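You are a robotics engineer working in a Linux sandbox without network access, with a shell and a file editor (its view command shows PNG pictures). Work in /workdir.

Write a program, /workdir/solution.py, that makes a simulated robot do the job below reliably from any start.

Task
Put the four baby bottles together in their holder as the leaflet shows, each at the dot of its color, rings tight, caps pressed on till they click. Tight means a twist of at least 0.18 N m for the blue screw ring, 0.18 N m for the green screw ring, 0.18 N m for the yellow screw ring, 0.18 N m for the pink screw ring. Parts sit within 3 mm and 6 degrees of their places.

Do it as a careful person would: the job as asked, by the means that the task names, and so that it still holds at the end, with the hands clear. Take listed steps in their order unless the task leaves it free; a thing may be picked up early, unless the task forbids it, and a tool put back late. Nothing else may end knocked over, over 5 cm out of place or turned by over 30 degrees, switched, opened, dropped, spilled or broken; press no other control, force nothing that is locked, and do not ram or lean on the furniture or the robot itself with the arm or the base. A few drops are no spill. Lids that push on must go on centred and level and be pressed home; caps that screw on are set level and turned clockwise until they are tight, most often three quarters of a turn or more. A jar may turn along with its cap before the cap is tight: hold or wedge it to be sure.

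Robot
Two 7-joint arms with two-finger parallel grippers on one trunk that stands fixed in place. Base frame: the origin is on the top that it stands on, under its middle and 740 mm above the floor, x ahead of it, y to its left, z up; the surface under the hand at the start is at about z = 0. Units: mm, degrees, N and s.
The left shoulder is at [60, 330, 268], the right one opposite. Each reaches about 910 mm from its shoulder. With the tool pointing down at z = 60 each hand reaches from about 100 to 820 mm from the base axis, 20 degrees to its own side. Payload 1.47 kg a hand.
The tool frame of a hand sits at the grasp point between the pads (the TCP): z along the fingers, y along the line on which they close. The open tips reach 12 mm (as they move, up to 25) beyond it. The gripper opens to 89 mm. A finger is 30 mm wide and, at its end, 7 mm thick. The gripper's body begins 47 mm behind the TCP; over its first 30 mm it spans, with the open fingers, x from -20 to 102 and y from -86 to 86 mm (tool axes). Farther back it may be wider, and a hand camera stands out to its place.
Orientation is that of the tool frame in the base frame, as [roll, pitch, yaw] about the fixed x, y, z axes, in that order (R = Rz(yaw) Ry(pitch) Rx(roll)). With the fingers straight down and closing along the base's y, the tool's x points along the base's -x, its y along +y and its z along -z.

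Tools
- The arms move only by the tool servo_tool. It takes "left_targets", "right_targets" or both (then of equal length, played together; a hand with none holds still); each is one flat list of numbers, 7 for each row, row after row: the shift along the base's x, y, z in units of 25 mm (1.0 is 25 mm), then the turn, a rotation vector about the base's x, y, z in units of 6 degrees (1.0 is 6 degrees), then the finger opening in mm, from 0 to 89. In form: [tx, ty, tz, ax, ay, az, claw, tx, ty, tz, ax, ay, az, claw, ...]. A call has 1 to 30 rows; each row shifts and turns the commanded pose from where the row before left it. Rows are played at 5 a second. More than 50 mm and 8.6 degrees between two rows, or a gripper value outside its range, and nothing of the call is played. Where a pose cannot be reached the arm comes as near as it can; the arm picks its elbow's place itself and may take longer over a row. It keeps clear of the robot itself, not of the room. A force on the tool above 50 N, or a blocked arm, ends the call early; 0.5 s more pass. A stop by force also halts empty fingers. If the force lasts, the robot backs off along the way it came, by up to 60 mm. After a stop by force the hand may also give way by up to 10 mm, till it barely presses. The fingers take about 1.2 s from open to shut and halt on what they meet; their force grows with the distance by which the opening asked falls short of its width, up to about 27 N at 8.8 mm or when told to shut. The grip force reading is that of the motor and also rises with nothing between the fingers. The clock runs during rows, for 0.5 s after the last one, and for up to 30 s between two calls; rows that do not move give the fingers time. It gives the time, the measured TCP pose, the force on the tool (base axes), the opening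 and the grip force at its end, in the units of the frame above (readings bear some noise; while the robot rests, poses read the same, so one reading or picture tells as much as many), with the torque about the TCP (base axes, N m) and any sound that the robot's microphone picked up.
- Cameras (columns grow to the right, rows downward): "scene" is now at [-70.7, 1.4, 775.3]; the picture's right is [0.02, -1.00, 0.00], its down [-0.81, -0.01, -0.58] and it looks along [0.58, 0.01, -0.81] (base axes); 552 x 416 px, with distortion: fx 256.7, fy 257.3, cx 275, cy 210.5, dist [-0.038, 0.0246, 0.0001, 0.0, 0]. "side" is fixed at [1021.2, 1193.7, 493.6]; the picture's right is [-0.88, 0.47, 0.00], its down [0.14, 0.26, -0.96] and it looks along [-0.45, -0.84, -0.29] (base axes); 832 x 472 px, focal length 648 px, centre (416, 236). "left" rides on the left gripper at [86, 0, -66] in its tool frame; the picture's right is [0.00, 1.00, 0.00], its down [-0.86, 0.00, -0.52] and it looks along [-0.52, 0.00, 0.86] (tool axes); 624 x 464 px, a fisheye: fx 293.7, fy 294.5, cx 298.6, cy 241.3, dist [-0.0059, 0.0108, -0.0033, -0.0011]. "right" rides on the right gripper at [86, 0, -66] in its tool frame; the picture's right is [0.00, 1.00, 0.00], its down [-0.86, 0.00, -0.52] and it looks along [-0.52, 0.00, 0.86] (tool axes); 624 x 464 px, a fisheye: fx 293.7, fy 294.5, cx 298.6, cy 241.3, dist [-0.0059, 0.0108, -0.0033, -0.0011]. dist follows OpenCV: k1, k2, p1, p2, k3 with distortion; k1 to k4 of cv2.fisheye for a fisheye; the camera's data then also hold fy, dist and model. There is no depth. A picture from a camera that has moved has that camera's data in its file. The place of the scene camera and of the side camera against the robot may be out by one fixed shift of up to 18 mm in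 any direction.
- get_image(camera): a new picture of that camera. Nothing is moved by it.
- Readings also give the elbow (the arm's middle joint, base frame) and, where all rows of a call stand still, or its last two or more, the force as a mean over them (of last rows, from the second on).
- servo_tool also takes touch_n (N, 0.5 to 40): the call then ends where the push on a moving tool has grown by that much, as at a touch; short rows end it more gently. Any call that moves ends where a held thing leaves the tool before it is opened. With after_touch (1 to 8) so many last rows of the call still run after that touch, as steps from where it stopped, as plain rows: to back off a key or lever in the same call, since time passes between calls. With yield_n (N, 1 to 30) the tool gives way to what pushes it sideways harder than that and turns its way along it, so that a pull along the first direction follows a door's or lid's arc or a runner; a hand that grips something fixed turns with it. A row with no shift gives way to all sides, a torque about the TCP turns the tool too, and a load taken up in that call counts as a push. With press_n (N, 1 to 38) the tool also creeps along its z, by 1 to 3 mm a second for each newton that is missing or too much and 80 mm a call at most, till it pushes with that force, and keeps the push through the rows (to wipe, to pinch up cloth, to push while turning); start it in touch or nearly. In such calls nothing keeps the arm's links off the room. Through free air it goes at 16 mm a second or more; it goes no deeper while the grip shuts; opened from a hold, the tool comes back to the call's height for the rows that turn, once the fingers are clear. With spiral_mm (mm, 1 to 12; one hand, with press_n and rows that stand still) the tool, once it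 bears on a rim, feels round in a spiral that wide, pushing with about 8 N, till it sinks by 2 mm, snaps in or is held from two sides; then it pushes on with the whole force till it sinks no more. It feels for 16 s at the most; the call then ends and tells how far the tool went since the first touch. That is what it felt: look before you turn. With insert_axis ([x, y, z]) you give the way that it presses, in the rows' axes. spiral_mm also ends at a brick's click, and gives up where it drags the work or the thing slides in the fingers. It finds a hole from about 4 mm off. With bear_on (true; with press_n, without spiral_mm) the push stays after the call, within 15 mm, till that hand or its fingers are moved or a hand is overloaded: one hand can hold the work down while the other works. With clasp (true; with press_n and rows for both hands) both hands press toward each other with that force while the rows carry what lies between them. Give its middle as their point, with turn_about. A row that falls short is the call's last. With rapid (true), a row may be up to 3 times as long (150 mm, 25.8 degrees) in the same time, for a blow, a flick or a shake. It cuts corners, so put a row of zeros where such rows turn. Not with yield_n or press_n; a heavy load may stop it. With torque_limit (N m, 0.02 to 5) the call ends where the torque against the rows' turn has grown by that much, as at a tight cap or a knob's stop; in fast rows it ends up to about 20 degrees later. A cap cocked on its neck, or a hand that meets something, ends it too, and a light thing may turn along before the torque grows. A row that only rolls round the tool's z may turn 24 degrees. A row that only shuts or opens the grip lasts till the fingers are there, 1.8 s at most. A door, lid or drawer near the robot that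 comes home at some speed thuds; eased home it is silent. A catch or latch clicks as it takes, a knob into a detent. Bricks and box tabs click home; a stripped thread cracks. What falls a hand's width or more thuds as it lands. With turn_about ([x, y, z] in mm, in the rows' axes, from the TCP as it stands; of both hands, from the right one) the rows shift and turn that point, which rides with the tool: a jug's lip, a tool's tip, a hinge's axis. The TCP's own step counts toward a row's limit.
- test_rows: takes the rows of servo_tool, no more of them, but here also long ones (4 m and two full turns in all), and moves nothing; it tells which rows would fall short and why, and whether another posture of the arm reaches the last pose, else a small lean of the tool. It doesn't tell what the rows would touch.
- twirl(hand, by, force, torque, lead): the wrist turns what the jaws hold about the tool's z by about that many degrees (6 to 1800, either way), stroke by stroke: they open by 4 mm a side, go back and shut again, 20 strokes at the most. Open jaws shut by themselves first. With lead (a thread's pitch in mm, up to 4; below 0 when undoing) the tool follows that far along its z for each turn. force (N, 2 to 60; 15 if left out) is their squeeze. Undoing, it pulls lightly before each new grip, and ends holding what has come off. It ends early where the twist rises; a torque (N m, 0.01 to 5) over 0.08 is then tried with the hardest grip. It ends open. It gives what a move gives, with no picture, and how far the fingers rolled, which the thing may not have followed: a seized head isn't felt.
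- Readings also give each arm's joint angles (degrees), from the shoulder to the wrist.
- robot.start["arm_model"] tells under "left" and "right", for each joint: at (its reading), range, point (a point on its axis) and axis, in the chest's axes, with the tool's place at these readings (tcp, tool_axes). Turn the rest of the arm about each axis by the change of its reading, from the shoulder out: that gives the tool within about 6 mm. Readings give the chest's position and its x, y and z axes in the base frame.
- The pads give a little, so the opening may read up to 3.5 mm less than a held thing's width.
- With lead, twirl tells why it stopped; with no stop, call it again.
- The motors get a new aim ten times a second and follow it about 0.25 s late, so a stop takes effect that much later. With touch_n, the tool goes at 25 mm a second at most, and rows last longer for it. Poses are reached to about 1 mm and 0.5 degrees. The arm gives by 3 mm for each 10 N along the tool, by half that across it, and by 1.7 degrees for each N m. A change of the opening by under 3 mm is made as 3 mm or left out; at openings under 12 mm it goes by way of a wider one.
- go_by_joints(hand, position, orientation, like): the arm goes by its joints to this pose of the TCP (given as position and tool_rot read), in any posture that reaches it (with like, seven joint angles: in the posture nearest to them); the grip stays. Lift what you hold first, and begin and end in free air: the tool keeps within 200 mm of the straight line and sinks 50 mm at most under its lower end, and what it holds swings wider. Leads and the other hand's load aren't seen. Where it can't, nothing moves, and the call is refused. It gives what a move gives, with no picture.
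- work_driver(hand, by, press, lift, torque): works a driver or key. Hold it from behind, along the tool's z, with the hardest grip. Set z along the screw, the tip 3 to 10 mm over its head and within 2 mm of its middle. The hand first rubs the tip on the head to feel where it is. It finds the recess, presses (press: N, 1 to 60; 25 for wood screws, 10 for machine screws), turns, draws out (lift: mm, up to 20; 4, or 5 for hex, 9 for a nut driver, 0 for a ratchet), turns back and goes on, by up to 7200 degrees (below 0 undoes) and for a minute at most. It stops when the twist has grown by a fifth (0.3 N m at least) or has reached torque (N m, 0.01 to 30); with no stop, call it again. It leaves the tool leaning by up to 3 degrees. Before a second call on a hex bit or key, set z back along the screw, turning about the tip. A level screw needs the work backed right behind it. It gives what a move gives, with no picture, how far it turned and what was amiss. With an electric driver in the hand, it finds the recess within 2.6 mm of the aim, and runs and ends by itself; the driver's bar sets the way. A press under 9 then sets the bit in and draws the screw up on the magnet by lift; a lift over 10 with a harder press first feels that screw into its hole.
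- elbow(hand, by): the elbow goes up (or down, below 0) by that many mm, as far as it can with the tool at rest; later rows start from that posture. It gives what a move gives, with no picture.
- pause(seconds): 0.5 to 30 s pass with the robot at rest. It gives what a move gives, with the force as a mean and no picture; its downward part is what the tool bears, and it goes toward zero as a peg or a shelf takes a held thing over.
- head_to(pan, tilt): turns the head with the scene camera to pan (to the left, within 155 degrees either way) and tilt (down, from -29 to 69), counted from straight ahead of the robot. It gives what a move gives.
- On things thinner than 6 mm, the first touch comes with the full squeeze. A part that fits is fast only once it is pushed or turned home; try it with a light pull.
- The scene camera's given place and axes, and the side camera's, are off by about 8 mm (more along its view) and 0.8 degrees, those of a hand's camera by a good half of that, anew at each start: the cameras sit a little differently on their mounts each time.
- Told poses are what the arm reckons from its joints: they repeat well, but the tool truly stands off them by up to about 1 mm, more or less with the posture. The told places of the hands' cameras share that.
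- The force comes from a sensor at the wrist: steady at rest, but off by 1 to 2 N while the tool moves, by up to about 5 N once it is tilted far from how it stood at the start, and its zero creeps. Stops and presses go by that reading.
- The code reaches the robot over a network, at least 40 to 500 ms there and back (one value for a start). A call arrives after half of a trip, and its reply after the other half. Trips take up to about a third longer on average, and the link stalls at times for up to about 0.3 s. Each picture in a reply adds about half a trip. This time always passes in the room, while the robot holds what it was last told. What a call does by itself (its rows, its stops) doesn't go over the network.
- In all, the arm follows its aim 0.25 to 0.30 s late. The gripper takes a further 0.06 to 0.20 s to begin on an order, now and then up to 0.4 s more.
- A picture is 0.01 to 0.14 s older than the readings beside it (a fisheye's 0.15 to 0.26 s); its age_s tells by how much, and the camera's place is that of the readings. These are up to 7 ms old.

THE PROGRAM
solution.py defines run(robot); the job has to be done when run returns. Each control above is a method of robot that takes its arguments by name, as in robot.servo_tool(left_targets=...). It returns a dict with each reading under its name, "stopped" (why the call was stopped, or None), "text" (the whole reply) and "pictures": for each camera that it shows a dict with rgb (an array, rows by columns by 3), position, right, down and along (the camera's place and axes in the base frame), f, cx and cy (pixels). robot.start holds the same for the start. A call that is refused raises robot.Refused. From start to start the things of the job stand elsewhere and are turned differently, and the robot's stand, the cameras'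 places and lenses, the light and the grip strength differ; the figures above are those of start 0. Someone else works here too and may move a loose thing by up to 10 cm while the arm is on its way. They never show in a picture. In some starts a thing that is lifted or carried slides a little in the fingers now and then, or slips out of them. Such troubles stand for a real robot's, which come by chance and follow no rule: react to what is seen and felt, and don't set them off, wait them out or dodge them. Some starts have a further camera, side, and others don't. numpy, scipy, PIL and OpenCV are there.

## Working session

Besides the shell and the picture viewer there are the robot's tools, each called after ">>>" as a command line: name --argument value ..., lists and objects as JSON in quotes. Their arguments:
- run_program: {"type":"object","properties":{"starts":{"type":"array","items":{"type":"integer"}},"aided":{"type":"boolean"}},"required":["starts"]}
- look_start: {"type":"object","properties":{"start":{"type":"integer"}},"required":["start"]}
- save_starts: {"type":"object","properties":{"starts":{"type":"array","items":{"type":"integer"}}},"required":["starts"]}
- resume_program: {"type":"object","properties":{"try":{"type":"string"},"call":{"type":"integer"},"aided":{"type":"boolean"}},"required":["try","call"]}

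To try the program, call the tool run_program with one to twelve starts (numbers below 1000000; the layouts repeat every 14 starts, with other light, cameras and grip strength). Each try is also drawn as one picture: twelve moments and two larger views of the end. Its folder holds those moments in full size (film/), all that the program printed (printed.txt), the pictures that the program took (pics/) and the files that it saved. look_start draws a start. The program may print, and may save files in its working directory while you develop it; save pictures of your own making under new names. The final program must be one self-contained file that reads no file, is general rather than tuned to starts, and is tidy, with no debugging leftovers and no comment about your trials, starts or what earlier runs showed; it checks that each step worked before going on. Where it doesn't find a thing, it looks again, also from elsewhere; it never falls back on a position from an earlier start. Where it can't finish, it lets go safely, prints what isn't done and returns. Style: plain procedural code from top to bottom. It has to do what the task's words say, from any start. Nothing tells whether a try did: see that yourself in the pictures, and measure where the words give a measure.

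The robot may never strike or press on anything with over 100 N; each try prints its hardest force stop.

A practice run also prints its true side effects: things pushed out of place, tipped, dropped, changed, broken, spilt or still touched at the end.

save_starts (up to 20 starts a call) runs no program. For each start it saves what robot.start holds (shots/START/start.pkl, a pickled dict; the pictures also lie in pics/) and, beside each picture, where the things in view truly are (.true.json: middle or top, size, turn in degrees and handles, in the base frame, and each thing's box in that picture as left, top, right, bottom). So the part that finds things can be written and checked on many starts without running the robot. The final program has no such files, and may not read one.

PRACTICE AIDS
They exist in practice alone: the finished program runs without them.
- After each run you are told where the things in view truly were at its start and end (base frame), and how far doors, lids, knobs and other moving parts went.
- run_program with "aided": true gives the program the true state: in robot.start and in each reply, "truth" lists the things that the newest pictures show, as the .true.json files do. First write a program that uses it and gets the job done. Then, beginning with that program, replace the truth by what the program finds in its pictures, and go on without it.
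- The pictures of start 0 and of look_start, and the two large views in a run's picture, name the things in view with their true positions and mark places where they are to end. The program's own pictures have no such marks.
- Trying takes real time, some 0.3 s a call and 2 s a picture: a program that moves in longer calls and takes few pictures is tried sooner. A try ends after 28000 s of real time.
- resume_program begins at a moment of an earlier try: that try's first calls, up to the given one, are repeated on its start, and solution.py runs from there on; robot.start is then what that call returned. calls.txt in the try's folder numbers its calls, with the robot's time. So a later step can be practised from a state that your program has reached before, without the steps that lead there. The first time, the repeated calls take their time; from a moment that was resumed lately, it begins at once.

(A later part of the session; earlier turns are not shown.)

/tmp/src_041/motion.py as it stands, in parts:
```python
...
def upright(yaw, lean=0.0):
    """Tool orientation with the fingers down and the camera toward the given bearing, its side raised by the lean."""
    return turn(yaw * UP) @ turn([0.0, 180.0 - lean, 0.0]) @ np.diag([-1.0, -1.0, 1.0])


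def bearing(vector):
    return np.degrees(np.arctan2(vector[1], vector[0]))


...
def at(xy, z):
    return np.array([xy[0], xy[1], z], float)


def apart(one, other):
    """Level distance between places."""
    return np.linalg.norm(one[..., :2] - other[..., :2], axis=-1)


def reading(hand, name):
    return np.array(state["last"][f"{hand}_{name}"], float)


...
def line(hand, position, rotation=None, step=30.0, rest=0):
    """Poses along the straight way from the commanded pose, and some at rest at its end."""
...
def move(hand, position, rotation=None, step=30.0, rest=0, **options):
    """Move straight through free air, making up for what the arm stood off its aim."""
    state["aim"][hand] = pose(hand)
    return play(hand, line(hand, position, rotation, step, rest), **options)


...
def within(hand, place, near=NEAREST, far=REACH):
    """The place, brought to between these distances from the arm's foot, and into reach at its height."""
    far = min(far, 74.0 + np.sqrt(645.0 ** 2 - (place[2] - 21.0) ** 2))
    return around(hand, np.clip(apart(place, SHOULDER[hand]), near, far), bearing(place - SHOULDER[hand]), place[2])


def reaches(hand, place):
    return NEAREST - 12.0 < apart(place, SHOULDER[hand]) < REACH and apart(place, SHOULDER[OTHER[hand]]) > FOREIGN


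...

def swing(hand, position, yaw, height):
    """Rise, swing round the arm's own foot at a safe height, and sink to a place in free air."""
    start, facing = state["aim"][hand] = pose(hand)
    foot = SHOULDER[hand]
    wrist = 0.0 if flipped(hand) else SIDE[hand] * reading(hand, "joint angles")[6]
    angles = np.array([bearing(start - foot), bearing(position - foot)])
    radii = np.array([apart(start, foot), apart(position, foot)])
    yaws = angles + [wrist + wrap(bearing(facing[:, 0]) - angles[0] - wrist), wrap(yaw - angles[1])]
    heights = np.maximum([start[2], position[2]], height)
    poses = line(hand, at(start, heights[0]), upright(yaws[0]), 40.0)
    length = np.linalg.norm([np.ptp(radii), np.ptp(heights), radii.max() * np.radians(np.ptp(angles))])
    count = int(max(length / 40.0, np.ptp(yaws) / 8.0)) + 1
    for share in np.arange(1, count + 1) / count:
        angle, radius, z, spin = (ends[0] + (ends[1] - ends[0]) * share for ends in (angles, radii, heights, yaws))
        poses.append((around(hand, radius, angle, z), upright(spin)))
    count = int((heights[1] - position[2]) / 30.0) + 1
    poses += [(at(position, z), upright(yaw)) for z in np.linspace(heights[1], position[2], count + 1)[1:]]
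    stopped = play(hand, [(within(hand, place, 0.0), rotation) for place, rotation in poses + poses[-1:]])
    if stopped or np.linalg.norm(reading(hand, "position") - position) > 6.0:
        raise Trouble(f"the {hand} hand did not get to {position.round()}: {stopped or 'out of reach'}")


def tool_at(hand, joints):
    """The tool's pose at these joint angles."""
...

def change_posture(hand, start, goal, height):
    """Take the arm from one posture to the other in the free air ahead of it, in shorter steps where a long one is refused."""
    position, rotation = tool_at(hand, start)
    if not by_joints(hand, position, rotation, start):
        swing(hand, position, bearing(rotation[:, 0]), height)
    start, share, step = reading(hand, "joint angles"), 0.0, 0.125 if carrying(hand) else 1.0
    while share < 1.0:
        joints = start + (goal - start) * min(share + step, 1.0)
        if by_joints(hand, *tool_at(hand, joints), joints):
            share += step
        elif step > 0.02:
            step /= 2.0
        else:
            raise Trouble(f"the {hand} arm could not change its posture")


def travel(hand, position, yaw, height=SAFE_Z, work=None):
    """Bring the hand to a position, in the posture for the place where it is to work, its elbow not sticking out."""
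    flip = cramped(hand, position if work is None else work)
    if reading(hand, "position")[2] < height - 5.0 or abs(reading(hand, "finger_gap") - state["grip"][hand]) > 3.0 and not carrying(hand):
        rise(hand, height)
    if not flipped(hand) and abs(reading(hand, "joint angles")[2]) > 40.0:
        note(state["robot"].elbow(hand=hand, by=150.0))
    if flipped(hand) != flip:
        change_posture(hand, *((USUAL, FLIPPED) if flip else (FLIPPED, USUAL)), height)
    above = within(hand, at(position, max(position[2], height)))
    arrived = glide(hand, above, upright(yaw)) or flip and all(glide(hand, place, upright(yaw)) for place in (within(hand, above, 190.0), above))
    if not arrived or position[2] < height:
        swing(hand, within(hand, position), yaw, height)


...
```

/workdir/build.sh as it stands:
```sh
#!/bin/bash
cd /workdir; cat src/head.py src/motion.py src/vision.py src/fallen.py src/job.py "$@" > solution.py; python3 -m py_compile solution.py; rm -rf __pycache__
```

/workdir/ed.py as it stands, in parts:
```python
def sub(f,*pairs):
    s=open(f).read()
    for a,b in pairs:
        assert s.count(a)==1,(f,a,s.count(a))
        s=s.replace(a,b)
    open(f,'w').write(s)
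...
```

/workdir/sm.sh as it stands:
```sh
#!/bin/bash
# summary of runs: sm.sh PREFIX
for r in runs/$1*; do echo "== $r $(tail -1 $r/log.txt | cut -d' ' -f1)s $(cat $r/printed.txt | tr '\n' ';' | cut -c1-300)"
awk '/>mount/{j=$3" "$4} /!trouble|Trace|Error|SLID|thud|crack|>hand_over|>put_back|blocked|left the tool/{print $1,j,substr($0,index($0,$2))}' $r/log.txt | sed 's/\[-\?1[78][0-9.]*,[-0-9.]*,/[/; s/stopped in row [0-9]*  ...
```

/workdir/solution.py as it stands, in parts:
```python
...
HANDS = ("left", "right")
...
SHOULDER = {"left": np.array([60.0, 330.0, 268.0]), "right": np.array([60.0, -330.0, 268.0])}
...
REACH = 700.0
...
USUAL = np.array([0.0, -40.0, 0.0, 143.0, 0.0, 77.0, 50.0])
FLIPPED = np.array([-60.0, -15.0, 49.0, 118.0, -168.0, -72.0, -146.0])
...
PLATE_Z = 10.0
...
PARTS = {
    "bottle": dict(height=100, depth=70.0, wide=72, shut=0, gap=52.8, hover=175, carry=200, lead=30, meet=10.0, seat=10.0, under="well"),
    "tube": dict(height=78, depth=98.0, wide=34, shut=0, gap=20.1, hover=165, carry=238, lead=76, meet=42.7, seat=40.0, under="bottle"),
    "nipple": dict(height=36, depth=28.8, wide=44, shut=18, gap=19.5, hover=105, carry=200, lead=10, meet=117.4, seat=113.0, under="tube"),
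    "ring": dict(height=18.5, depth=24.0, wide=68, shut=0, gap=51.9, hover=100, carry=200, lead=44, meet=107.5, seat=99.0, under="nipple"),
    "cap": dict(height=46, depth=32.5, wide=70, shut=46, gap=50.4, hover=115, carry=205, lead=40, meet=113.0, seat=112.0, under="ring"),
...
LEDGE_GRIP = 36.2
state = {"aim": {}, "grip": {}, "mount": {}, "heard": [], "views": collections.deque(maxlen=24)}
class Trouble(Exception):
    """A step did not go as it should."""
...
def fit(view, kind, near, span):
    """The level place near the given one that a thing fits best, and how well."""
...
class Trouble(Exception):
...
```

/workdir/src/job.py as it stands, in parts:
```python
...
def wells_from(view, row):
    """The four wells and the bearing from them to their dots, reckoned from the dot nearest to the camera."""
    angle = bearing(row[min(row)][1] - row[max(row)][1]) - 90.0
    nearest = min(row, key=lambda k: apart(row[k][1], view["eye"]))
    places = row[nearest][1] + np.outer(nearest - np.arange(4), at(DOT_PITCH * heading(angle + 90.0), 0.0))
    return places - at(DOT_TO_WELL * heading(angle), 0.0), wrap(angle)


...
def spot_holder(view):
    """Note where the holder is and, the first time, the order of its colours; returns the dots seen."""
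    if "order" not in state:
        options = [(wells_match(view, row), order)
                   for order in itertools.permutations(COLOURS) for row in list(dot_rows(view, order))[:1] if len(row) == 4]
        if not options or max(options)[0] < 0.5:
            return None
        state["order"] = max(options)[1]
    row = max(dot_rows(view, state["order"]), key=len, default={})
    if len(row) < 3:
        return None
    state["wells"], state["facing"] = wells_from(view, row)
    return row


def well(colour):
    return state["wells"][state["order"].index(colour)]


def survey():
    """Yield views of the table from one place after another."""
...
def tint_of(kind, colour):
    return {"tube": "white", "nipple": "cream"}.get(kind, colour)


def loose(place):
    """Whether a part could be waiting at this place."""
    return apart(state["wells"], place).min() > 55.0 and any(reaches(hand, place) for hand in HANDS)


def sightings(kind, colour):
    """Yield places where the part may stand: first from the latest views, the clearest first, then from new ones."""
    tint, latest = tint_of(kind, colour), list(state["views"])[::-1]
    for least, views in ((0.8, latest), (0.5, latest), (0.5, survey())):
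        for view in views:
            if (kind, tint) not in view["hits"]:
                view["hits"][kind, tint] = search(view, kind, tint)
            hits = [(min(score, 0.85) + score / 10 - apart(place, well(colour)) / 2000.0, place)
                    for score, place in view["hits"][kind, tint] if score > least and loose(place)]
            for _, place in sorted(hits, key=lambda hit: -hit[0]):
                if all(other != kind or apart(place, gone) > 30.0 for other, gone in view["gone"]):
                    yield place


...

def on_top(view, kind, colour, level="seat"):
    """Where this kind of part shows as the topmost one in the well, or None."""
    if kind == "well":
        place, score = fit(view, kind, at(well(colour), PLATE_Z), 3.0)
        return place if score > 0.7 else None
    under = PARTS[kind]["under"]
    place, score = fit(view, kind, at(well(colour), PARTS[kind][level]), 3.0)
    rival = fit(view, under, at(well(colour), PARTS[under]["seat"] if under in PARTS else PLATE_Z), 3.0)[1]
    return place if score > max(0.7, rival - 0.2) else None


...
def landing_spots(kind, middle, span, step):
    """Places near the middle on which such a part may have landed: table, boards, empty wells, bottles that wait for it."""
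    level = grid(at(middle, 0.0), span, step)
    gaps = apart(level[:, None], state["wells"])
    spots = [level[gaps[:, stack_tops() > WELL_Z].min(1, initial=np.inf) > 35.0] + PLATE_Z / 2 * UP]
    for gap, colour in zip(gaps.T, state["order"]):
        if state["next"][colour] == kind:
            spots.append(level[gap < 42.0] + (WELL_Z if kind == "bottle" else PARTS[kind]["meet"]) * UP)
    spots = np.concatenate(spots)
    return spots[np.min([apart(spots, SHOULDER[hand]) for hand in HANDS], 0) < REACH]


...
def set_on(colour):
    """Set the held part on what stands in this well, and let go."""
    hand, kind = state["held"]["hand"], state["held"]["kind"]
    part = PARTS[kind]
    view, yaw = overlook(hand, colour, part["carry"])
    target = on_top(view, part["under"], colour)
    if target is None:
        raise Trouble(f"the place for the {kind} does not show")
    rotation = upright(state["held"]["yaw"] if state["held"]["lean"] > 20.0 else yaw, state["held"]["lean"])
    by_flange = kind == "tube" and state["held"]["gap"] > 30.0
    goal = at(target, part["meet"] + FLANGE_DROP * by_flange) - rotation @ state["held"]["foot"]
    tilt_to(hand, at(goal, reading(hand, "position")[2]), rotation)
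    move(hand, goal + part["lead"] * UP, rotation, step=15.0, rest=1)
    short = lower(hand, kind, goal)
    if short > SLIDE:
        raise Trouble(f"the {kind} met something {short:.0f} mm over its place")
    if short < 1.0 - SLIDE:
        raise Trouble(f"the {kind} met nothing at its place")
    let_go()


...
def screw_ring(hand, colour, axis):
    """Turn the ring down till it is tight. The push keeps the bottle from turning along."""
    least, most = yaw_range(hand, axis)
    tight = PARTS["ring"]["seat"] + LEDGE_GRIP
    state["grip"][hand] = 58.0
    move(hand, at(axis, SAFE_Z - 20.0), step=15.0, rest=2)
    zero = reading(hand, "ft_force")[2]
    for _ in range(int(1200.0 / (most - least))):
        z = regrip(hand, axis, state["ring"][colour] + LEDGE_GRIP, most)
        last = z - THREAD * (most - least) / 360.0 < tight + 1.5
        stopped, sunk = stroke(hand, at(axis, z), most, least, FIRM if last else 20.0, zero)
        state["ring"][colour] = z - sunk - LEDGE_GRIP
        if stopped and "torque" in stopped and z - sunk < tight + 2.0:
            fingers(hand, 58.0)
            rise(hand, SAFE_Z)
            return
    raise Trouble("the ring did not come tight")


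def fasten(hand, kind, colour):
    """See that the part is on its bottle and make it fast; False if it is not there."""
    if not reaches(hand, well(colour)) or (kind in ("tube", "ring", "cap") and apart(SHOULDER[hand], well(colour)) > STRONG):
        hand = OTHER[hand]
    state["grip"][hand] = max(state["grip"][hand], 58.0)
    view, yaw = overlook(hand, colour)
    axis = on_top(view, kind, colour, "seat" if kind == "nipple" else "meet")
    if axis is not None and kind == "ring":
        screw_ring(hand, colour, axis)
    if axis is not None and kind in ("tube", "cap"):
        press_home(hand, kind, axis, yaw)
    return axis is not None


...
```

View /workdir/start0/pics/000_scene.png

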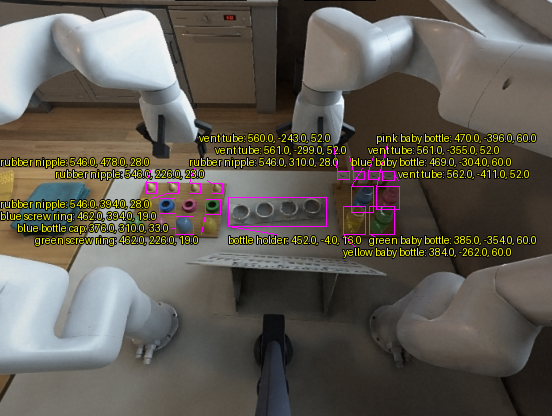

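```bash
cd /workdir && cat > /tmp/e1.py <<'E'
import sys; sys.path.insert(0,'/workdir')
from ed import *
sub('src/job.py',
('''    state["wells"], state["facing"] = wells_from(view, row)
    return row
''','''    state["wells"], state["facing"] = wells_from(view, row)
    state.setdefault("middle", state["wells"].mean(0))
    return row
'''),
('''def loose(place):
    """Whether a part could be waiting at this place."""
    return apart(state["wells"], place).min() > 55.0 and any(reaches(hand, place) for hand in HANDS)
''','''def by_leaflet(places):
    """The leaflet stands on the robot's side of where the holder was first seen; the hands keep out of there."""
    offsets = places - state["middle"]
    return (offsets[..., 0] < -135.0) & (np.abs(offsets[..., 1]) < 220.0)


def loose(place):
    """Whether a part could be waiting at this place."""
    return apart(state["wells"], place).min() > 55.0 and not by_leaflet(place) and any(reaches(hand, place) for hand in HANDS)
'''),
('''    """Yield places where the part may stand: first from the latest views, the clearest first, then from new ones."""
    tint, latest = tint_of(kind, colour), list(state["views"])[::-1]
    for least, views in ((0.8, latest), (0.5, latest), (0.5, survey())):
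        for view in views:
''','''    """Yield places where the part may stand: clear ones from the latest views, then from new views, doubtful ones last."""
    tint = tint_of(kind, colour)
    for least, anew in ((1.0, False), (0.75, False), (0.75, True), (0.5, False)):
        for view in survey() if anew else list(state["views"])[::-1]:
'''),
('''def on_top(view, kind, colour, level="seat"):
    """Where this kind of part shows as the topmost one in the well, or None."""
    if kind == "well":
        place, score = fit(view, kind, at(well(colour), PLATE_Z), 3.0)
        return place if score > 0.7 else None
    under = PARTS[kind]["under"]
    place, score = fit(view, kind, at(well(colour), PARTS[kind][level]), 3.0)
    rival = fit(view, under, at(well(colour), PARTS[under]["seat"] if under in PARTS else PLATE_Z), 3.0)[1]
    return place if score > max(0.7, rival - 0.2) else None
''','''def seat(kind):
    return PARTS[kind]["seat"] if kind in PARTS else PLATE_Z


def on_top(view, kind, colour, z):
    """Where this kind of thing, its foot at this height, shows as the topmost one in the well, or None."""
    place, score = fit(view, kind, at(well(colour), z), 3.0)
    under = PARTS[kind]["under"] if kind in PARTS else None
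    rival = fit(view, under, at(well(colour), seat(under)), 3.0)[1] if under else 0.0
    return place if score > max(0.7, rival - 0.2) else None
'''),
('''on_top(view, part["under"], colour)
''','''on_top(view, part["under"], colour, seat(part["under"]))
'''),
('''    axis = on_top(view, kind, colour, "seat" if kind == "nipple" else "meet")
''','''    axis = on_top(view, kind, colour, {"nipple": seat(kind), "ring": state["ring"][colour]}.get(kind, PARTS[kind]["meet"]))
'''),
('''    return spots[np.min([apart(spots, SHOULDER[hand]) for hand in HANDS], 0) < REACH]
''','''    return spots[(np.min([apart(spots, SHOULDER[hand]) for hand in HANDS], 0) < REACH) & ~by_leaflet(spots)]
'''),
('''        state["ring"][colour] = z - sunk - LEDGE_GRIP
        if stopped and "torque" in stopped and z - sunk < tight + 2.0:
''','''        after = reading(hand, "position")[2]
        state["ring"][colour] = min(z - max(sunk, 0.0), after + 0.8) - LEDGE_GRIP
        if stopped and "torque" in stopped and after < tight + 2.0:
'''),
)
sub('src/motion.py',
('''def swing(hand, position, yaw, height):
    """Rise, swing round the arm's own foot at a safe height, and sink to a place in free air."""
''','''def swing(hand, position, yaw):
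    """Swing round the arm's own foot to a place in free air."""
'''),
('''    heights = np.maximum([start[2], position[2]], height)
    poses = line(hand, at(start, heights[0]), upright(yaws[0]), 40.0)
''','''    heights = np.array([start[2], position[2]])
    poses = line(hand, start, upright(yaws[0]))
'''),
('''    count = int((heights[1] - position[2]) / 30.0) + 1
    poses += [(at(position, z), upright(yaw)) for z in np.linspace(heights[1], position[2], count + 1)[1:]]
''',''),
('''def change_posture(hand, start, goal, height):''','''def change_posture(hand, start, goal):'''),
('''        swing(hand, position, bearing(rotation[:, 0]), height)
''','''        swing(hand, position, bearing(rotation[:, 0]))
'''),
('''else (FLIPPED, USUAL)), height)''','''else (FLIPPED, USUAL)))'''),
('''    if not arrived or position[2] < height:
        swing(hand, within(hand, position), yaw, height)
''','''    if not arrived:
        swing(hand, above, yaw)
    if position[2] < height and move(hand, within(hand, position), upright(yaw), step=5.0, rest=1, touch_n=8.0):
        raise Trouble(f"the {hand} hand met something over {position.round()}")
'''),
)
E
python3 /tmp/e1.py && cat > /tmp/t.py <<'E'
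import sys,pickle; sys.path.insert(0,'/workdir')
import solution as S, numpy as np
st=pickle.load(open('/workdir/shots/0/start.pkl','rb'))
S.state.update(last=st,model=st['arm_model'])
for h in S.HANDS:
    print(h,S.tool_at(h,S.USUAL)[0],S.tool_at(h,S.FLIPPED)[0])
E
./build.sh && ./py /tmp/t.py; grep -n "swing(" src/*.py
```

```text
left [339.19245408 329.6649974  277.92772332] [342.2923079  331.03025296 281.06963761]
right [ 339.13099063 -330.1957245   277.91808595] [ 342.15106886 -331.49131784  281.05651998]
src/motion.py:136:def swing(hand, position, yaw):
src/motion.py:198:        swing(hand, position, bearing(rotation[:, 0]))
src/motion.py:222:        swing(hand, above, yaw)
```

```bash
cd /workdir && cat > /tmp/e2.py <<'E'
import sys; sys.path.insert(0,'/workdir')
from ed import *
sub('src/job.py',
('''    if axis is not None and kind == "ring":
        screw_ring''','''    if axis is None and kind == "ring" and state["ring"][colour] < PARTS[kind]["meet"] - 2.0:
        axis = well(colour)
    if axis is not None and kind == "ring":
        screw_ring'''),
('''    """See that the part is on its bottle and make it fast; False if it is not there."""''',
'''    """See that the part is on its bottle and make it fast; False if it is not there. A ring that has caught its thread is."""'''),
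)
E
python3 /tmp/e2.py && ./build.sh src/debug.py && python3 -m pyflakes solution.py 2>/dev/null | head; cp -r src /tmp/src_042; free -m
```

```text
               total        used        free      shared  buff/cache   available
Mem:            3984         365        3515          13         336        3619
Swap:              0           0           0
```

>>> run_program --starts '[299,300,301,302,303,304,305,306,307,308]'

```text
start 299: the program ran to its end; ended at 2138 s after 1338 calls; force stops 1, the hardest at 50 N; side effects: none; picture: runs/042_start299/film.png
truly, at the start (base frame, mm): bottle holder middle [198.0, -252.0, 16.0], turned 90.0 degrees; blue baby bottle middle [223.0, -549.0, 60.0], turned 86.0 degrees; vent tube middle [308.0, -663.0, 52.0], turned 86.0 degrees; rubber nipple middle [296.0, -24.0, 28.0], turned 90.0 degrees; green baby bottle middle [136.0, -591.0, 60.0], turned 86.0 degrees; vent tube middle [311.0, -607.0, 52.0], turned 86.0 degrees; rubber nipple middle [296.0, 60.0, 28.0], turned 90.0 degrees; yellow baby bottle middle [142.0, -499.0, 60.0], turned 86.0 degrees; vent tube middle [315.0, -551.0, 52.0], turned 86.0 degrees; rubber nipple middle [296.0, 144.0, 28.0], turned 90.0 degrees; pink baby bottle middle [217.0, -640.0, 60.0], turned 86.0 degrees; vent tube middle [319.0, -495.0, 52.0], turned 86.0 degrees; rubber nipple middle [296.0, 228.0, 28.0], turned 90.0 degrees; blue screw ring middle [212.0, 144.0, 19.0], turned 90.0 degrees; blue bottle cap middle [126.0, 60.0, 33.0], turned 90.0 degrees; green screw ring middle [212.0, -24.0, 19.0], turned 90.0 degrees
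truly, at the end (base frame, mm): bottle holder middle [200.0, -252.0, 16.0], turned 90.0 degrees; blue baby bottle middle [193.0, -379.0, 60.0], turned 32.0 degrees; vent tube middle [194.0, -209.0, 79.0], turned 82.0 degrees; rubber nipple middle [194.0, -379.0, 131.0], turned 37.0 degrees; green baby bottle middle [194.0, -294.0, 60.0], turned 68.0 degrees; vent tube middle [194.0, -294.0, 79.0], turned 66.0 degrees; rubber nipple middle [193.0, -125.0, 131.0], turned 87.0 degrees; yellow baby bottle middle [194.0, -209.0, 60.0], turned 171.0 degrees; vent tube middle [193.0, -380.0, 79.0], turned 30.0 degrees; rubber nipple middle [194.0, -294.0, 131.0], turned 73.0 degrees; pink baby bottle middle [193.0, -125.0, 60.0], turned 82.0 degrees; vent tube middle [193.0, -125.0, 79.0], turned 84.0 degrees; rubber nipple middle [193.0, -209.0, 131.0], turned 94.0 degrees; blue screw ring middle [193.0, -379.0, 109.0], turned 30.0 degrees; blue bottle cap middle [193.0, -379.0, 135.0], turned 44.0 degrees; green screw ring middle [194.0, -294.0, 109.0], turned 33.0 degrees

start 300: the program ran to its end; ended at 1368 s after 682 calls; force stops 0; side effects: none; picture: runs/042_start300/film.png
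truly, at the start (base frame, mm): bottle holder middle [381.0, -104.0, 16.0], turned 96.0 degrees; blue baby bottle middle [458.0, -418.0, 60.0], turned 99.0 degrees; vent tube middle [566.0, -509.0, 52.0], turned 99.0 degrees; rubber nipple middle [546.0, 126.0, 28.0], turned 90.0 degrees; green baby bottle middle [383.0, -479.0, 60.0], turned 99.0 degrees; vent tube middle [557.0, -454.0, 52.0], turned 99.0 degrees; rubber nipple middle [546.0, 210.0, 28.0], turned 90.0 degrees; yellow baby bottle middle [368.0, -388.0, 60.0], turned 99.0 degrees; vent tube middle [548.0, -399.0, 52.0], turned 99.0 degrees; rubber nipple middle [546.0, 294.0, 28.0], turned 90.0 degrees; pink baby bottle middle [473.0, -509.0, 60.0], turned 99.0 degrees; vent tube middle [539.0, -344.0, 52.0], turned 99.0 degrees; rubber nipple middle [546.0, 378.0, 28.0], turned 90.0 degrees; blue screw ring middle [462.0, 294.0, 19.0], turned 90.0 degrees; blue bottle cap middle [376.0, 210.0, 33.0], turned 90.0 degrees; green screw ring middle [462.0, 126.0, 19.0], turned 90.0 degrees
truly, at the end (base frame, mm): bottle holder middle [382.0, -105.0, 16.0], turned 96.0 degrees; blue baby bottle middle [388.0, -233.0, 60.0], turned 97.0 degrees; vent tube middle [371.0, -64.0, 79.0], turned 100.0 degrees; rubber nipple middle [371.0, -64.0, 131.0], turned 87.0 degrees; green baby bottle middle [379.0, -149.0, 60.0], turned 99.0 degrees; vent tube middle [388.0, -233.0, 79.0], turned 100.0 degrees; rubber nipple middle [379.0, -149.0, 131.0], turned 86.0 degrees; yellow baby bottle middle [371.0, -64.0, 60.0], turned 99.0 degrees; vent tube middle [362.0, 21.0, 79.0], turned 100.0 degrees; rubber nipple middle [388.0, -232.0, 131.0], turned 89.0 degrees; pink baby bottle middle [362.0, 21.0,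 60.0], turned 97.0 degrees; vent tube middle [379.0, -149.0, 79.0], turned 99.0 degrees; rubber nipple middle [362.0, 21.0, 131.0], turned 82.0 degrees; blue screw ring middle [388.0, -233.0, 109.0], turned 82.0 degrees; blue bottle cap middle [388.0, -233.0, 135.0], turned 96.0 degrees; green screw ring middle [379.0, -149.0, 109.0], turned 83.0 degrees

start 301: the program ran to its end; ended at 1403 s after 700 calls; force stops 0; side effects: none; picture: runs/042_start301/film.png
truly, at the start (base frame, mm): bottle holder middle [411.0, -1.0, 16.0], turned 96.0 degrees; blue baby bottle middle [456.0, -306.0, 60.0], turned 90.0 degrees; vent tube middle [549.0, -413.0, 52.0], turned 90.0 degrees; rubber nipple middle [546.0, 226.0, 28.0], turned 90.0 degrees; green baby bottle middle [373.0, -355.0, 60.0], turned 90.0 degrees; vent tube middle [549.0, -357.0, 52.0], turned 90.0 degrees; rubber nipple middle [546.0, 310.0, 28.0], turned 90.0 degrees; yellow baby bottle middle [372.0, -263.0, 60.0], turned 90.0 degrees; vent tube middle [548.0, -301.0, 52.0], turned 90.0 degrees; rubber nipple middle [546.0, 394.0, 28.0], turned 90.0 degrees; pink baby bottle middle [457.0, -398.0, 60.0], turned 90.0 degrees; vent tube middle [548.0, -245.0, 52.0], turned 90.0 degrees; rubber nipple middle [546.0, 478.0, 28.0], turned 90.0 degrees; blue screw ring middle [462.0, 394.0, 19.0], turned 90.0 degrees; blue bottle cap middle [376.0, 310.0, 33.0], turned 90.0 degrees; green screw ring middle [462.0, 226.0, 19.0], turned 90.0 degrees
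truly, at the end (base frame, mm): bottle holder middle [412.0, -1.0, 16.0], turned 96.0 degrees; blue baby bottle middle [419.0, -129.0, 60.0], turned 90.0 degrees; vent tube middle [401.0, 41.0, 79.0], turned 94.0 degrees; rubber nipple middle [419.0, -130.0, 131.0], turned 88.0 degrees; green baby bottle middle [411.0, -44.0, 60.0], turned 93.0 degrees; vent tube middle [411.0, -44.0, 79.0], turned 92.0 degrees; rubber nipple middle [393.0, 125.0, 131.0], turned 91.0 degrees; yellow baby bottle middle [402.0, 41.0, 60.0], turned 97.0 degrees; vent tube middle [419.0, -129.0, 79.0], turned 91.0 degrees; rubber nipple middle [411.0, -44.0, 131.0], turned 93.0 degrees; pink baby bottle middle [393.0, 125.0, 60.0], turned 92.0 degrees; vent tube middle [393.0, 125.0, 79.0], turned 92.0 degrees; rubber nipple middle [401.0, 41.0, 131.0], turned 95.0 degrees; blue screw ring middle [419.0, -129.0, 109.0], turned 82.0 degrees; blue bottle cap middle [419.0, -129.0, 135.0], turned 96.0 degrees; green screw ring middle [411.0, -44.0, 109.0], turned 84.0 degrees

start 302: the program ran to its end; ended at 1191 s after 658 calls; force stops 0; side effects: none; picture: runs/042_start302/film.png
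truly, at the start (base frame, mm): bottle holder middle [438.0, -16.0, 16.0], turned 78.0 degrees; blue baby bottle middle [450.0, -299.0, 60.0], turned 93.0 degrees; vent tube middle [549.0, -401.0, 52.0], turned 93.0 degrees; rubber nipple middle [546.0, 226.0, 28.0], turned 90.0 degrees; green baby bottle middle [369.0, -352.0, 60.0], turned 93.0 degrees; vent tube middle [545.0, -346.0, 52.0], turned 93.0 degrees; rubber nipple middle [546.0, 310.0, 28.0], turned 90.0 degrees; yellow baby bottle middle [364.0, -260.0, 60.0], turned 93.0 degrees; vent tube middle [542.0, -290.0, 52.0], turned 93.0 degrees; rubber nipple middle [546.0, 394.0, 28.0], turned 90.0 degrees; pink baby bottle middle [456.0, -391.0, 60.0], turned 93.0 degrees; vent tube middle [538.0, -234.0, 52.0], turned 93.0 degrees; rubber nipple middle [546.0, 478.0, 28.0], turned 90.0 degrees; blue screw ring middle [462.0, 394.0, 19.0], turned 90.0 degrees; blue bottle cap middle [376.0, 310.0, 33.0], turned 90.0 degrees; green screw ring middle [462.0, 226.0, 19.0], turned 90.0 degrees
truly, at the end (base frame, mm): bottle holder middle [439.0, -17.0, 16.0], turned 78.0 degrees; blue baby bottle middle [406.0, -140.0, 60.0], turned 73.0 degrees; vent tube middle [442.0, 26.0, 79.0], turned 76.0 degrees; rubber nipple middle [406.0, -141.0, 131.0], turned 65.0 degrees; green baby bottle middle [424.0, -57.0, 60.0], turned 74.0 degrees; vent tube middle [405.0, -141.0, 79.0], turned 75.0 degrees; rubber nipple middle [424.0, -58.0, 131.0], turned 73.0 degrees; yellow baby bottle middle [442.0, 26.0, 60.0], turned 75.0 degrees; vent tube middle [460.0, 109.0, 79.0], turned 75.0 degrees; rubber nipple middle [460.0, 109.0, 131.0], turned 74.0 degrees; pink baby bottle middle [460.0, 109.0, 60.0],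 turned 76.0 degrees; vent tube middle [424.0, -57.0, 79.0], turned 75.0 degrees; rubber nipple middle [442.0, 26.0, 131.0], turned 73.0 degrees; blue screw ring middle [406.0, -140.0, 109.0], turned 65.0 degrees; blue bottle cap middle [406.0, -140.0, 135.0], turned 78.0 degrees; green screw ring middle [424.0, -57.0, 109.0], turned 33.0 degrees

start 303: the program ran to its end; ended at 1123 s after 688 calls; force stops 0; side effects: none; picture: runs/042_start303/film.png
truly, at the start (base frame, mm): bottle holder middle [384.0, -108.0, 16.0], turned 91.0 degrees; blue baby bottle middle [473.0, -388.0, 60.0], turned 89.0 degrees; vent tube middle [563.0, -497.0, 52.0], turned 89.0 degrees; rubber nipple middle [546.0, 126.0, 28.0], turned 90.0 degrees; green baby bottle middle [388.0, -434.0, 60.0], turned 89.0 degrees; vent tube middle [564.0, -441.0, 52.0], turned 89.0 degrees; rubber nipple middle [546.0, 210.0, 28.0], turned 90.0 degrees; yellow baby bottle middle [390.0, -342.0, 60.0], turned 89.0 degrees; vent tube middle [565.0, -385.0, 52.0], turned 89.0 degrees; rubber nipple middle [546.0, 294.0, 28.0], turned 90.0 degrees; pink baby bottle middle [472.0, -480.0, 60.0], turned 89.0 degrees; vent tube middle [566.0, -329.0, 52.0], turned 89.0 degrees; rubber nipple middle [546.0, 378.0, 28.0], turned 90.0 degrees; blue screw ring middle [462.0, 294.0, 19.0], turned 90.0 degrees; blue bottle cap middle [376.0, 210.0, 33.0], turned 90.0 degrees; green screw ring middle [462.0, 126.0, 19.0], turned 90.0 degrees
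truly, at the end (base frame, mm): bottle holder middle [384.0, -108.0, 16.0], turned 90.0 degrees; blue baby bottle middle [379.0, -236.0, 60.0], turned 86.0 degrees; vent tube middle [378.0, -66.0, 79.0], turned 86.0 degrees; rubber nipple middle [546.0, 126.0, 28.0], turned 90.0 degrees; green baby bottle middle [377.0, -151.0, 60.0], turned 91.0 degrees; vent tube middle [386.0, -147.0, 82.0], turned 92.0 degrees; rubber nipple middle [378.0, -66.0, 131.0], turned 89.0 degrees; yellow baby bottle middle [378.0, -66.0, 60.0], turned 86.0 degrees; vent tube middle [379.0, -236.0, 79.0], turned 85.0 degrees; rubber nipple middle [379.0, -236.0, 131.0], turned 86.0 degrees; pink baby bottle middle [377.0, 19.0, 60.0], turned 84.0 degrees; vent tube middle [377.0, 19.0, 79.0], turned 84.0 degrees; rubber nipple middle [376.0, 19.0, 131.0], turned 84.0 degrees; blue screw ring middle [379.0, -236.0, 109.0], turned 78.0 degrees; blue bottle cap middle [379.0, -236.0, 135.0], turned 90.0 degrees; green screw ring middle [462.0, 126.0, 19.0], turned 90.0 degrees
green bottle: the tube did not go home
not done: the green bottle, from its tube on

start 304: the program ran to its end; ended at 1183 s after 689 calls; force stops 1, the hardest at 53 N; side effects: none; picture: runs/042_start304/film.png
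truly, at the start (base frame, mm): bottle holder middle [430.0, -5.0, 16.0], turned 90.0 degrees; blue baby bottle middle [452.0, -305.0, 60.0], turned 89.0 degrees; vent tube middle [543.0, -414.0, 52.0], turned 89.0 degrees; rubber nipple middle [546.0, 226.0, 28.0], turned 90.0 degrees; green baby bottle middle [368.0, -353.0, 60.0], turned 89.0 degrees; vent tube middle [543.0, -358.0, 52.0], turned 89.0 degrees; rubber nipple middle [546.0, 310.0, 28.0], turned 90.0 degrees; yellow baby bottle middle [368.0, -261.0, 60.0], turned 89.0 degrees; vent tube middle [544.0, -302.0, 52.0], turned 89.0 degrees; rubber nipple middle [546.0, 394.0, 28.0], turned 90.0 degrees; pink baby bottle middle [451.0, -397.0, 60.0], turned 89.0 degrees; vent tube middle [545.0, -246.0, 52.0], turned 89.0 degrees; rubber nipple middle [546.0, 478.0, 28.0], turned 90.0 degrees; blue screw ring middle [462.0, 394.0, 19.0], turned 90.0 degrees; blue bottle cap middle [376.0, 310.0, 33.0], turned 90.0 degrees; green screw ring middle [462.0, 226.0, 19.0], turned 90.0 degrees
truly, at the end (base frame, mm): bottle holder middle [430.0, -7.0, 16.0], turned 91.0 degrees; blue baby bottle middle [426.0, -134.0, 60.0], turned 88.0 degrees; vent tube middle [423.0, 35.0, 79.0], turned 87.0 degrees; rubber nipple middle [425.0, -134.0, 131.0], turned 94.0 degrees; green baby bottle middle [424.0, -49.0, 60.0], turned 88.0 degrees; vent tube middle [424.0, -49.0, 79.0], turned 87.0 degrees; rubber nipple middle [421.0, 119.0, 131.0], turned 84.0 degrees; yellow baby bottle middle [423.0, 35.0, 60.0], turned 88.0 degrees; vent tube middle [426.0, -135.0, 79.0], turned 90.0 degrees; rubber nipple middle [424.0, -48.0, 131.0], turned 93.0 degrees; pink baby bottle middle [421.0, 120.0, 60.0], turned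 82.0 degrees; vent tube middle [421.0, 120.0, 79.0], turned 82.0 degrees; rubber nipple middle [423.0, 35.0, 131.0], turned 87.0 degrees; blue screw ring middle [426.0, -134.0, 109.0], turned 83.0 degrees; blue bottle cap middle [426.0, -134.0, 135.0], turned 91.0 degrees; green screw ring middle [424.0, -49.0, 109.0], turned 64.0 degrees

start 305: the program ran to its end; ended at 1309 s after 660 calls; force stops 0; side effects: none; picture: runs/042_start305/film.png
truly, at the start (base frame, mm): bottle holder middle [395.0, -101.0, 16.0], turned 85.0 degrees; blue baby bottle middle [457.0, -396.0, 60.0], turned 95.0 degrees; vent tube middle [558.0, -496.0, 52.0], turned 95.0 degrees; rubber nipple middle [546.0, 126.0, 28.0], turned 90.0 degrees; green baby bottle middle [377.0, -451.0, 60.0], turned 95.0 degrees; vent tube middle [553.0, -440.0, 52.0], turned 95.0 degrees; rubber nipple middle [546.0, 210.0, 28.0], turned 90.0 degrees; yellow baby bottle middle [369.0, -359.0, 60.0], turned 95.0 degrees; vent tube middle [548.0, -384.0, 52.0], turned 95.0 degrees; rubber nipple middle [546.0, 294.0, 28.0], turned 90.0 degrees; pink baby bottle middle [465.0, -488.0, 60.0], turned 95.0 degrees; vent tube middle [544.0, -329.0, 52.0], turned 95.0 degrees; rubber nipple middle [546.0, 378.0, 28.0], turned 90.0 degrees; blue screw ring middle [462.0, 294.0, 19.0], turned 90.0 degrees; blue bottle cap middle [376.0, 210.0, 33.0], turned 90.0 degrees; green screw ring middle [462.0, 126.0, 19.0], turned 90.0 degrees
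truly, at the end (base frame, mm): bottle holder middle [396.0, -101.0, 16.0], turned 85.0 degrees; blue baby bottle middle [379.0, -227.0, 60.0], turned 84.0 degrees; vent tube middle [394.0, -58.0, 79.0], turned 85.0 degrees; rubber nipple middle [379.0, -227.0, 131.0], turned 76.0 degrees; green baby bottle middle [386.0, -143.0, 60.0], turned 85.0 degrees; vent tube middle [386.0, -143.0, 79.0], turned 87.0 degrees; rubber nipple middle [401.0, 26.0, 131.0], turned 76.0 degrees; yellow baby bottle middle [394.0, -58.0, 60.0], turned 84.0 degrees; vent tube middle [379.0, -227.0, 79.0], turned 85.0 degrees; rubber nipple middle [386.0, -144.0, 131.0], turned 79.0 degrees; pink baby bottle middle [401.0, 27.0, 60.0], turned 86.0 degrees; vent tube middle [401.0, 27.0, 79.0], turned 87.0 degrees; rubber nipple middle [394.0, -58.0, 131.0], turned 80.0 degrees; blue screw ring middle [379.0, -227.0, 109.0], turned 73.0 degrees; blue bottle cap middle [379.0, -227.0, 135.0], turned 85.0 degrees; green screw ring middle [386.0, -143.0, 109.0], turned 70.0 degrees

start 306: the program ran to its end; ended at 1189 s after 684 calls; force stops 1, the hardest at 56 N; side effects: none; picture: runs/042_start306/film.png
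truly, at the start (base frame, mm): bottle holder middle [367.0, -18.0, 16.0], turned 98.0 degrees; blue baby bottle middle [447.0, -297.0, 60.0], turned 92.0 degrees; vent tube middle [543.0, -401.0, 52.0], turned 92.0 degrees; rubber nipple middle [546.0, 226.0, 28.0], turned 90.0 degrees; green baby bottle middle [365.0, -348.0, 60.0], turned 92.0 degrees; vent tube middle [541.0, -345.0, 52.0], turned 92.0 degrees; rubber nipple middle [546.0, 310.0, 28.0], turned 90.0 degrees; yellow baby bottle middle [361.0, -256.0, 60.0], turned 92.0 degrees; vent tube middle [539.0, -289.0, 52.0], turned 92.0 degrees; rubber nipple middle [546.0, 394.0, 28.0], turned 90.0 degrees; pink baby bottle middle [451.0, -389.0, 60.0], turned 92.0 degrees; vent tube middle [536.0, -233.0, 52.0], turned 92.0 degrees; rubber nipple middle [546.0, 478.0, 28.0], turned 90.0 degrees; blue screw ring middle [462.0, 394.0, 19.0], turned 90.0 degrees; blue bottle cap middle [376.0, 310.0, 33.0], turned 90.0 degrees; green screw ring middle [462.0, 226.0, 19.0], turned 90.0 degrees
truly, at the end (base frame, mm): bottle holder middle [367.0, -20.0, 16.0], turned 98.0 degrees; blue baby bottle middle [378.0, -148.0, 60.0], turned 97.0 degrees; vent tube middle [354.0, 21.0, 79.0], turned 92.0 degrees; rubber nipple middle [378.0, -147.0, 131.0], turned 99.0 degrees; green baby bottle middle [367.0, -63.0, 60.0], turned 95.0 degrees; vent tube middle [367.0, -63.0, 79.0], turned 96.0 degrees; rubber nipple middle [343.0, 105.0, 131.0], turned 93.0 degrees; yellow baby bottle middle [354.0, 21.0, 60.0], turned 92.0 degrees; vent tube middle [378.0, -148.0, 79.0], turned 98.0 degrees; rubber nipple middle [367.0, -63.0, 131.0], turned 98.0 degrees; pink baby bottle middle [343.0, 105.0, 60.0],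 turned 98.0 degrees; vent tube middle [343.0, 104.0, 79.0], turned 98.0 degrees; rubber nipple middle [353.0, 21.0, 131.0], turned 91.0 degrees; blue screw ring middle [378.0, -148.0, 109.0], turned 90.0 degrees; blue bottle cap middle [378.0, -148.0, 135.0], turned 98.0 degrees; green screw ring middle [367.0, -63.0, 109.0], turned 87.0 degrees

start 307: the program ran to its end; ended at 1582 s after 935 calls; force stops 0; side effects: none; picture: runs/042_start307/film.png
truly, at the start (base frame, mm): bottle holder middle [403.0, -16.0, 16.0], turned 78.0 degrees; blue baby bottle middle [450.0, -308.0, 60.0], turned 92.0 degrees; vent tube middle [546.0, -413.0, 52.0], turned 92.0 degrees; rubber nipple middle [546.0, 226.0, 28.0], turned 90.0 degrees; green baby bottle middle [368.0, -359.0, 60.0], turned 92.0 degrees; vent tube middle [544.0, -357.0, 52.0], turned 92.0 degrees; rubber nipple middle [546.0, 310.0, 28.0], turned 90.0 degrees; yellow baby bottle middle [365.0, -267.0, 60.0], turned 92.0 degrees; vent tube middle [542.0, -301.0, 52.0], turned 92.0 degrees; rubber nipple middle [546.0, 394.0, 28.0], turned 90.0 degrees; pink baby bottle middle [453.0, -400.0, 60.0], turned 92.0 degrees; vent tube middle [540.0, -245.0, 52.0], turned 92.0 degrees; rubber nipple middle [546.0, 478.0, 28.0], turned 90.0 degrees; blue screw ring middle [462.0, 394.0, 19.0], turned 90.0 degrees; blue bottle cap middle [376.0, 310.0, 33.0], turned 90.0 degrees; green screw ring middle [462.0, 226.0, 19.0], turned 90.0 degrees
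truly, at the end (base frame, mm): bottle holder middle [403.0, -16.0, 16.0], turned 78.0 degrees; blue baby bottle middle [370.0, -140.0, 60.0], turned 25.0 degrees; vent tube middle [527.0, -40.0, 39.0], turned -153.0 degrees; rubber nipple middle [388.0, -56.0, 131.0], turned 69.0 degrees; green baby bottle middle [388.0, -56.0, 60.0], turned 76.0 degrees; vent tube middle [388.0, -56.0, 79.0], turned 74.0 degrees; rubber nipple middle [546.0, 310.0, 28.0], turned 90.0 degrees; yellow baby bottle middle [406.0, 27.0, 60.0], turned 145.0 degrees; vent tube middle [424.0, 111.0, 79.0], turned 75.0 degrees; rubber nipple middle [369.0, -140.0, 131.0], turned 65.0 degrees; pink baby bottle middle [424.0, 111.0, 60.0], turned 75.0 degrees; vent tube middle [370.0, -140.0, 79.0], turned 74.0 degrees; rubber nipple middle [424.0, 111.0, 131.0], turned 70.0 degrees; blue screw ring middle [370.0, -140.0, 109.0], turned 64.0 degrees; blue bottle cap middle [370.0, -140.0, 135.0], turned 78.0 degrees; green screw ring middle [388.0, -56.0, 109.0], turned 49.0 degrees
yellow bottle: the tube was not found
not done: the yellow bottle, from its tube on

start 308: the program ran to its end; ended at 1229 s after 672 calls; force stops 1, the hardest at 50 N; side effects: none; picture: runs/042_start308/film.png
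truly, at the start (base frame, mm): bottle holder middle [452.0, -4.0, 16.0], turned 97.0 degrees; blue baby bottle middle [469.0, -305.0, 60.0], turned 91.0 degrees; vent tube middle [562.0, -411.0, 52.0], turned 91.0 degrees; rubber nipple middle [546.0, 226.0, 28.0], turned 90.0 degrees; green baby bottle middle [385.0, -354.0, 60.0], turned 91.0 degrees; vent tube middle [561.0, -355.0, 52.0], turned 91.0 degrees; rubber nipple middle [546.0, 310.0, 28.0], turned 90.0 degrees; yellow baby bottle middle [384.0, -262.0, 60.0], turned 91.0 degrees; vent tube middle [561.0, -299.0, 52.0], turned 91.0 degrees; rubber nipple middle [546.0, 394.0, 28.0], turned 90.0 degrees; pink baby bottle middle [470.0, -397.0, 60.0], turned 91.0 degrees; vent tube middle [560.0, -243.0, 52.0], turned 91.0 degrees; rubber nipple middle [546.0, 478.0, 28.0], turned 90.0 degrees; blue screw ring middle [462.0, 394.0, 19.0], turned 90.0 degrees; blue bottle cap middle [376.0, 310.0, 33.0], turned 90.0 degrees; green screw ring middle [462.0, 226.0, 19.0], turned 90.0 degrees
truly, at the end (base frame, mm): bottle holder middle [454.0, -8.0, 16.0], turned 97.0 degrees; blue baby bottle middle [462.0, -136.0, 60.0], turned 92.0 degrees; vent tube middle [443.0, 33.0, 79.0], turned 92.0 degrees; rubber nipple middle [463.0, -135.0, 131.0], turned 92.0 degrees; green baby bottle middle [453.0, -51.0, 60.0], turned 93.0 degrees; vent tube middle [453.0, -51.0, 79.0], turned 104.0 degrees; rubber nipple middle [432.0, 118.0, 131.0], turned 98.0 degrees; yellow baby bottle middle [443.0, 33.0, 60.0], turned 93.0 degrees; vent tube middle [462.0, -135.0, 79.0], turned 105.0 degrees; rubber nipple middle [443.0, 33.0, 131.0], turned 100.0 degrees; pink baby bottle middle [433.0, 118.0, 60.0],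 turned 91.0 degrees; vent tube middle [433.0, 118.0, 79.0], turned 93.0 degrees; rubber nipple middle [452.0, -51.0, 131.0], turned 106.0 degrees; blue screw ring middle [462.0, -136.0, 109.0], turned 85.0 degrees; blue bottle cap middle [462.0, -136.0, 135.0], turned 96.0 degrees; green screw ring middle [453.0, -51.0, 109.0], turned 61.0 degrees
```

```bash
cd /workdir && ./sm.sh 042 170 16
```

```text
== runs/042_start299 2138s 
735 (nipple green) .fingers [295.7,142.4,38.7] [-0.6] F [0.3,0.2,0.3] Mz -0.01 g 19.60 2.70 the held thing left the tool 
1529 (ring yellow) >put_back ()
1937 (cap green) >put_back ()
== runs/042_start300 1368s 
152 (bottle green) !trouble the bottle met something 17 mm over its place
== runs/042_start301 1403s 
160 (bottle green) !trouble the bottle met something 17 mm over its place
552 (nipple green) !trouble the nipple slipped out
== runs/042_start302 1191s 
471 (nipple green) .fingers [545.6,308.3,38.5] [-0.5] F [0.5,-0.3,0.3] Mz 0.01 g 19.20 2.30 the held thing left the tool 
== runs/042_start303 1123s green bottle: the tube did not go home;not done: the green bottle, from its tube on;
305 (tube green) !trouble the tube did not go home
322 (tube green) !trouble the tube did not go home
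339 (tube green) !trouble the tube did not go home
356 (tube green) !trouble the tube did not go home
371 (tube green) !trouble the tube did not go home
389 (tube green) !trouble the tube did not go home
406 (tube green) !trouble the tube did not go home
422 (tube green) !trouble the tube did not go home
438 (tube green) !trouble the tube did not go home
454 (tube green) !trouble the tube did not go home
471 (tube green) !trouble the tube did not go home
487 (tube green) !trouble the tube did not go home
== runs/042_start304 1183s 
== runs/042_start305 1309s 
== runs/042_start306 1189s 
== runs/042_start307 1582s yellow bottle: the tube was not found;not done: the yellow bottle, from its tube on;
65 (bottle blue) .joints heard: thud
66 (bottle blue) !trouble the bottle slipped out
198 (bottle yellow) !trouble the bottle slipped out
227 (bottle yellow) >put_back ()
440 (tube yellow) .joints heard: thud
442 (tube yellow) !trouble the tube slipped out
704 (tube yellow) !trouble the tube was not found
1000 (tube yellow) !trouble the tube was not found
== runs/042_start308 1229s 
```

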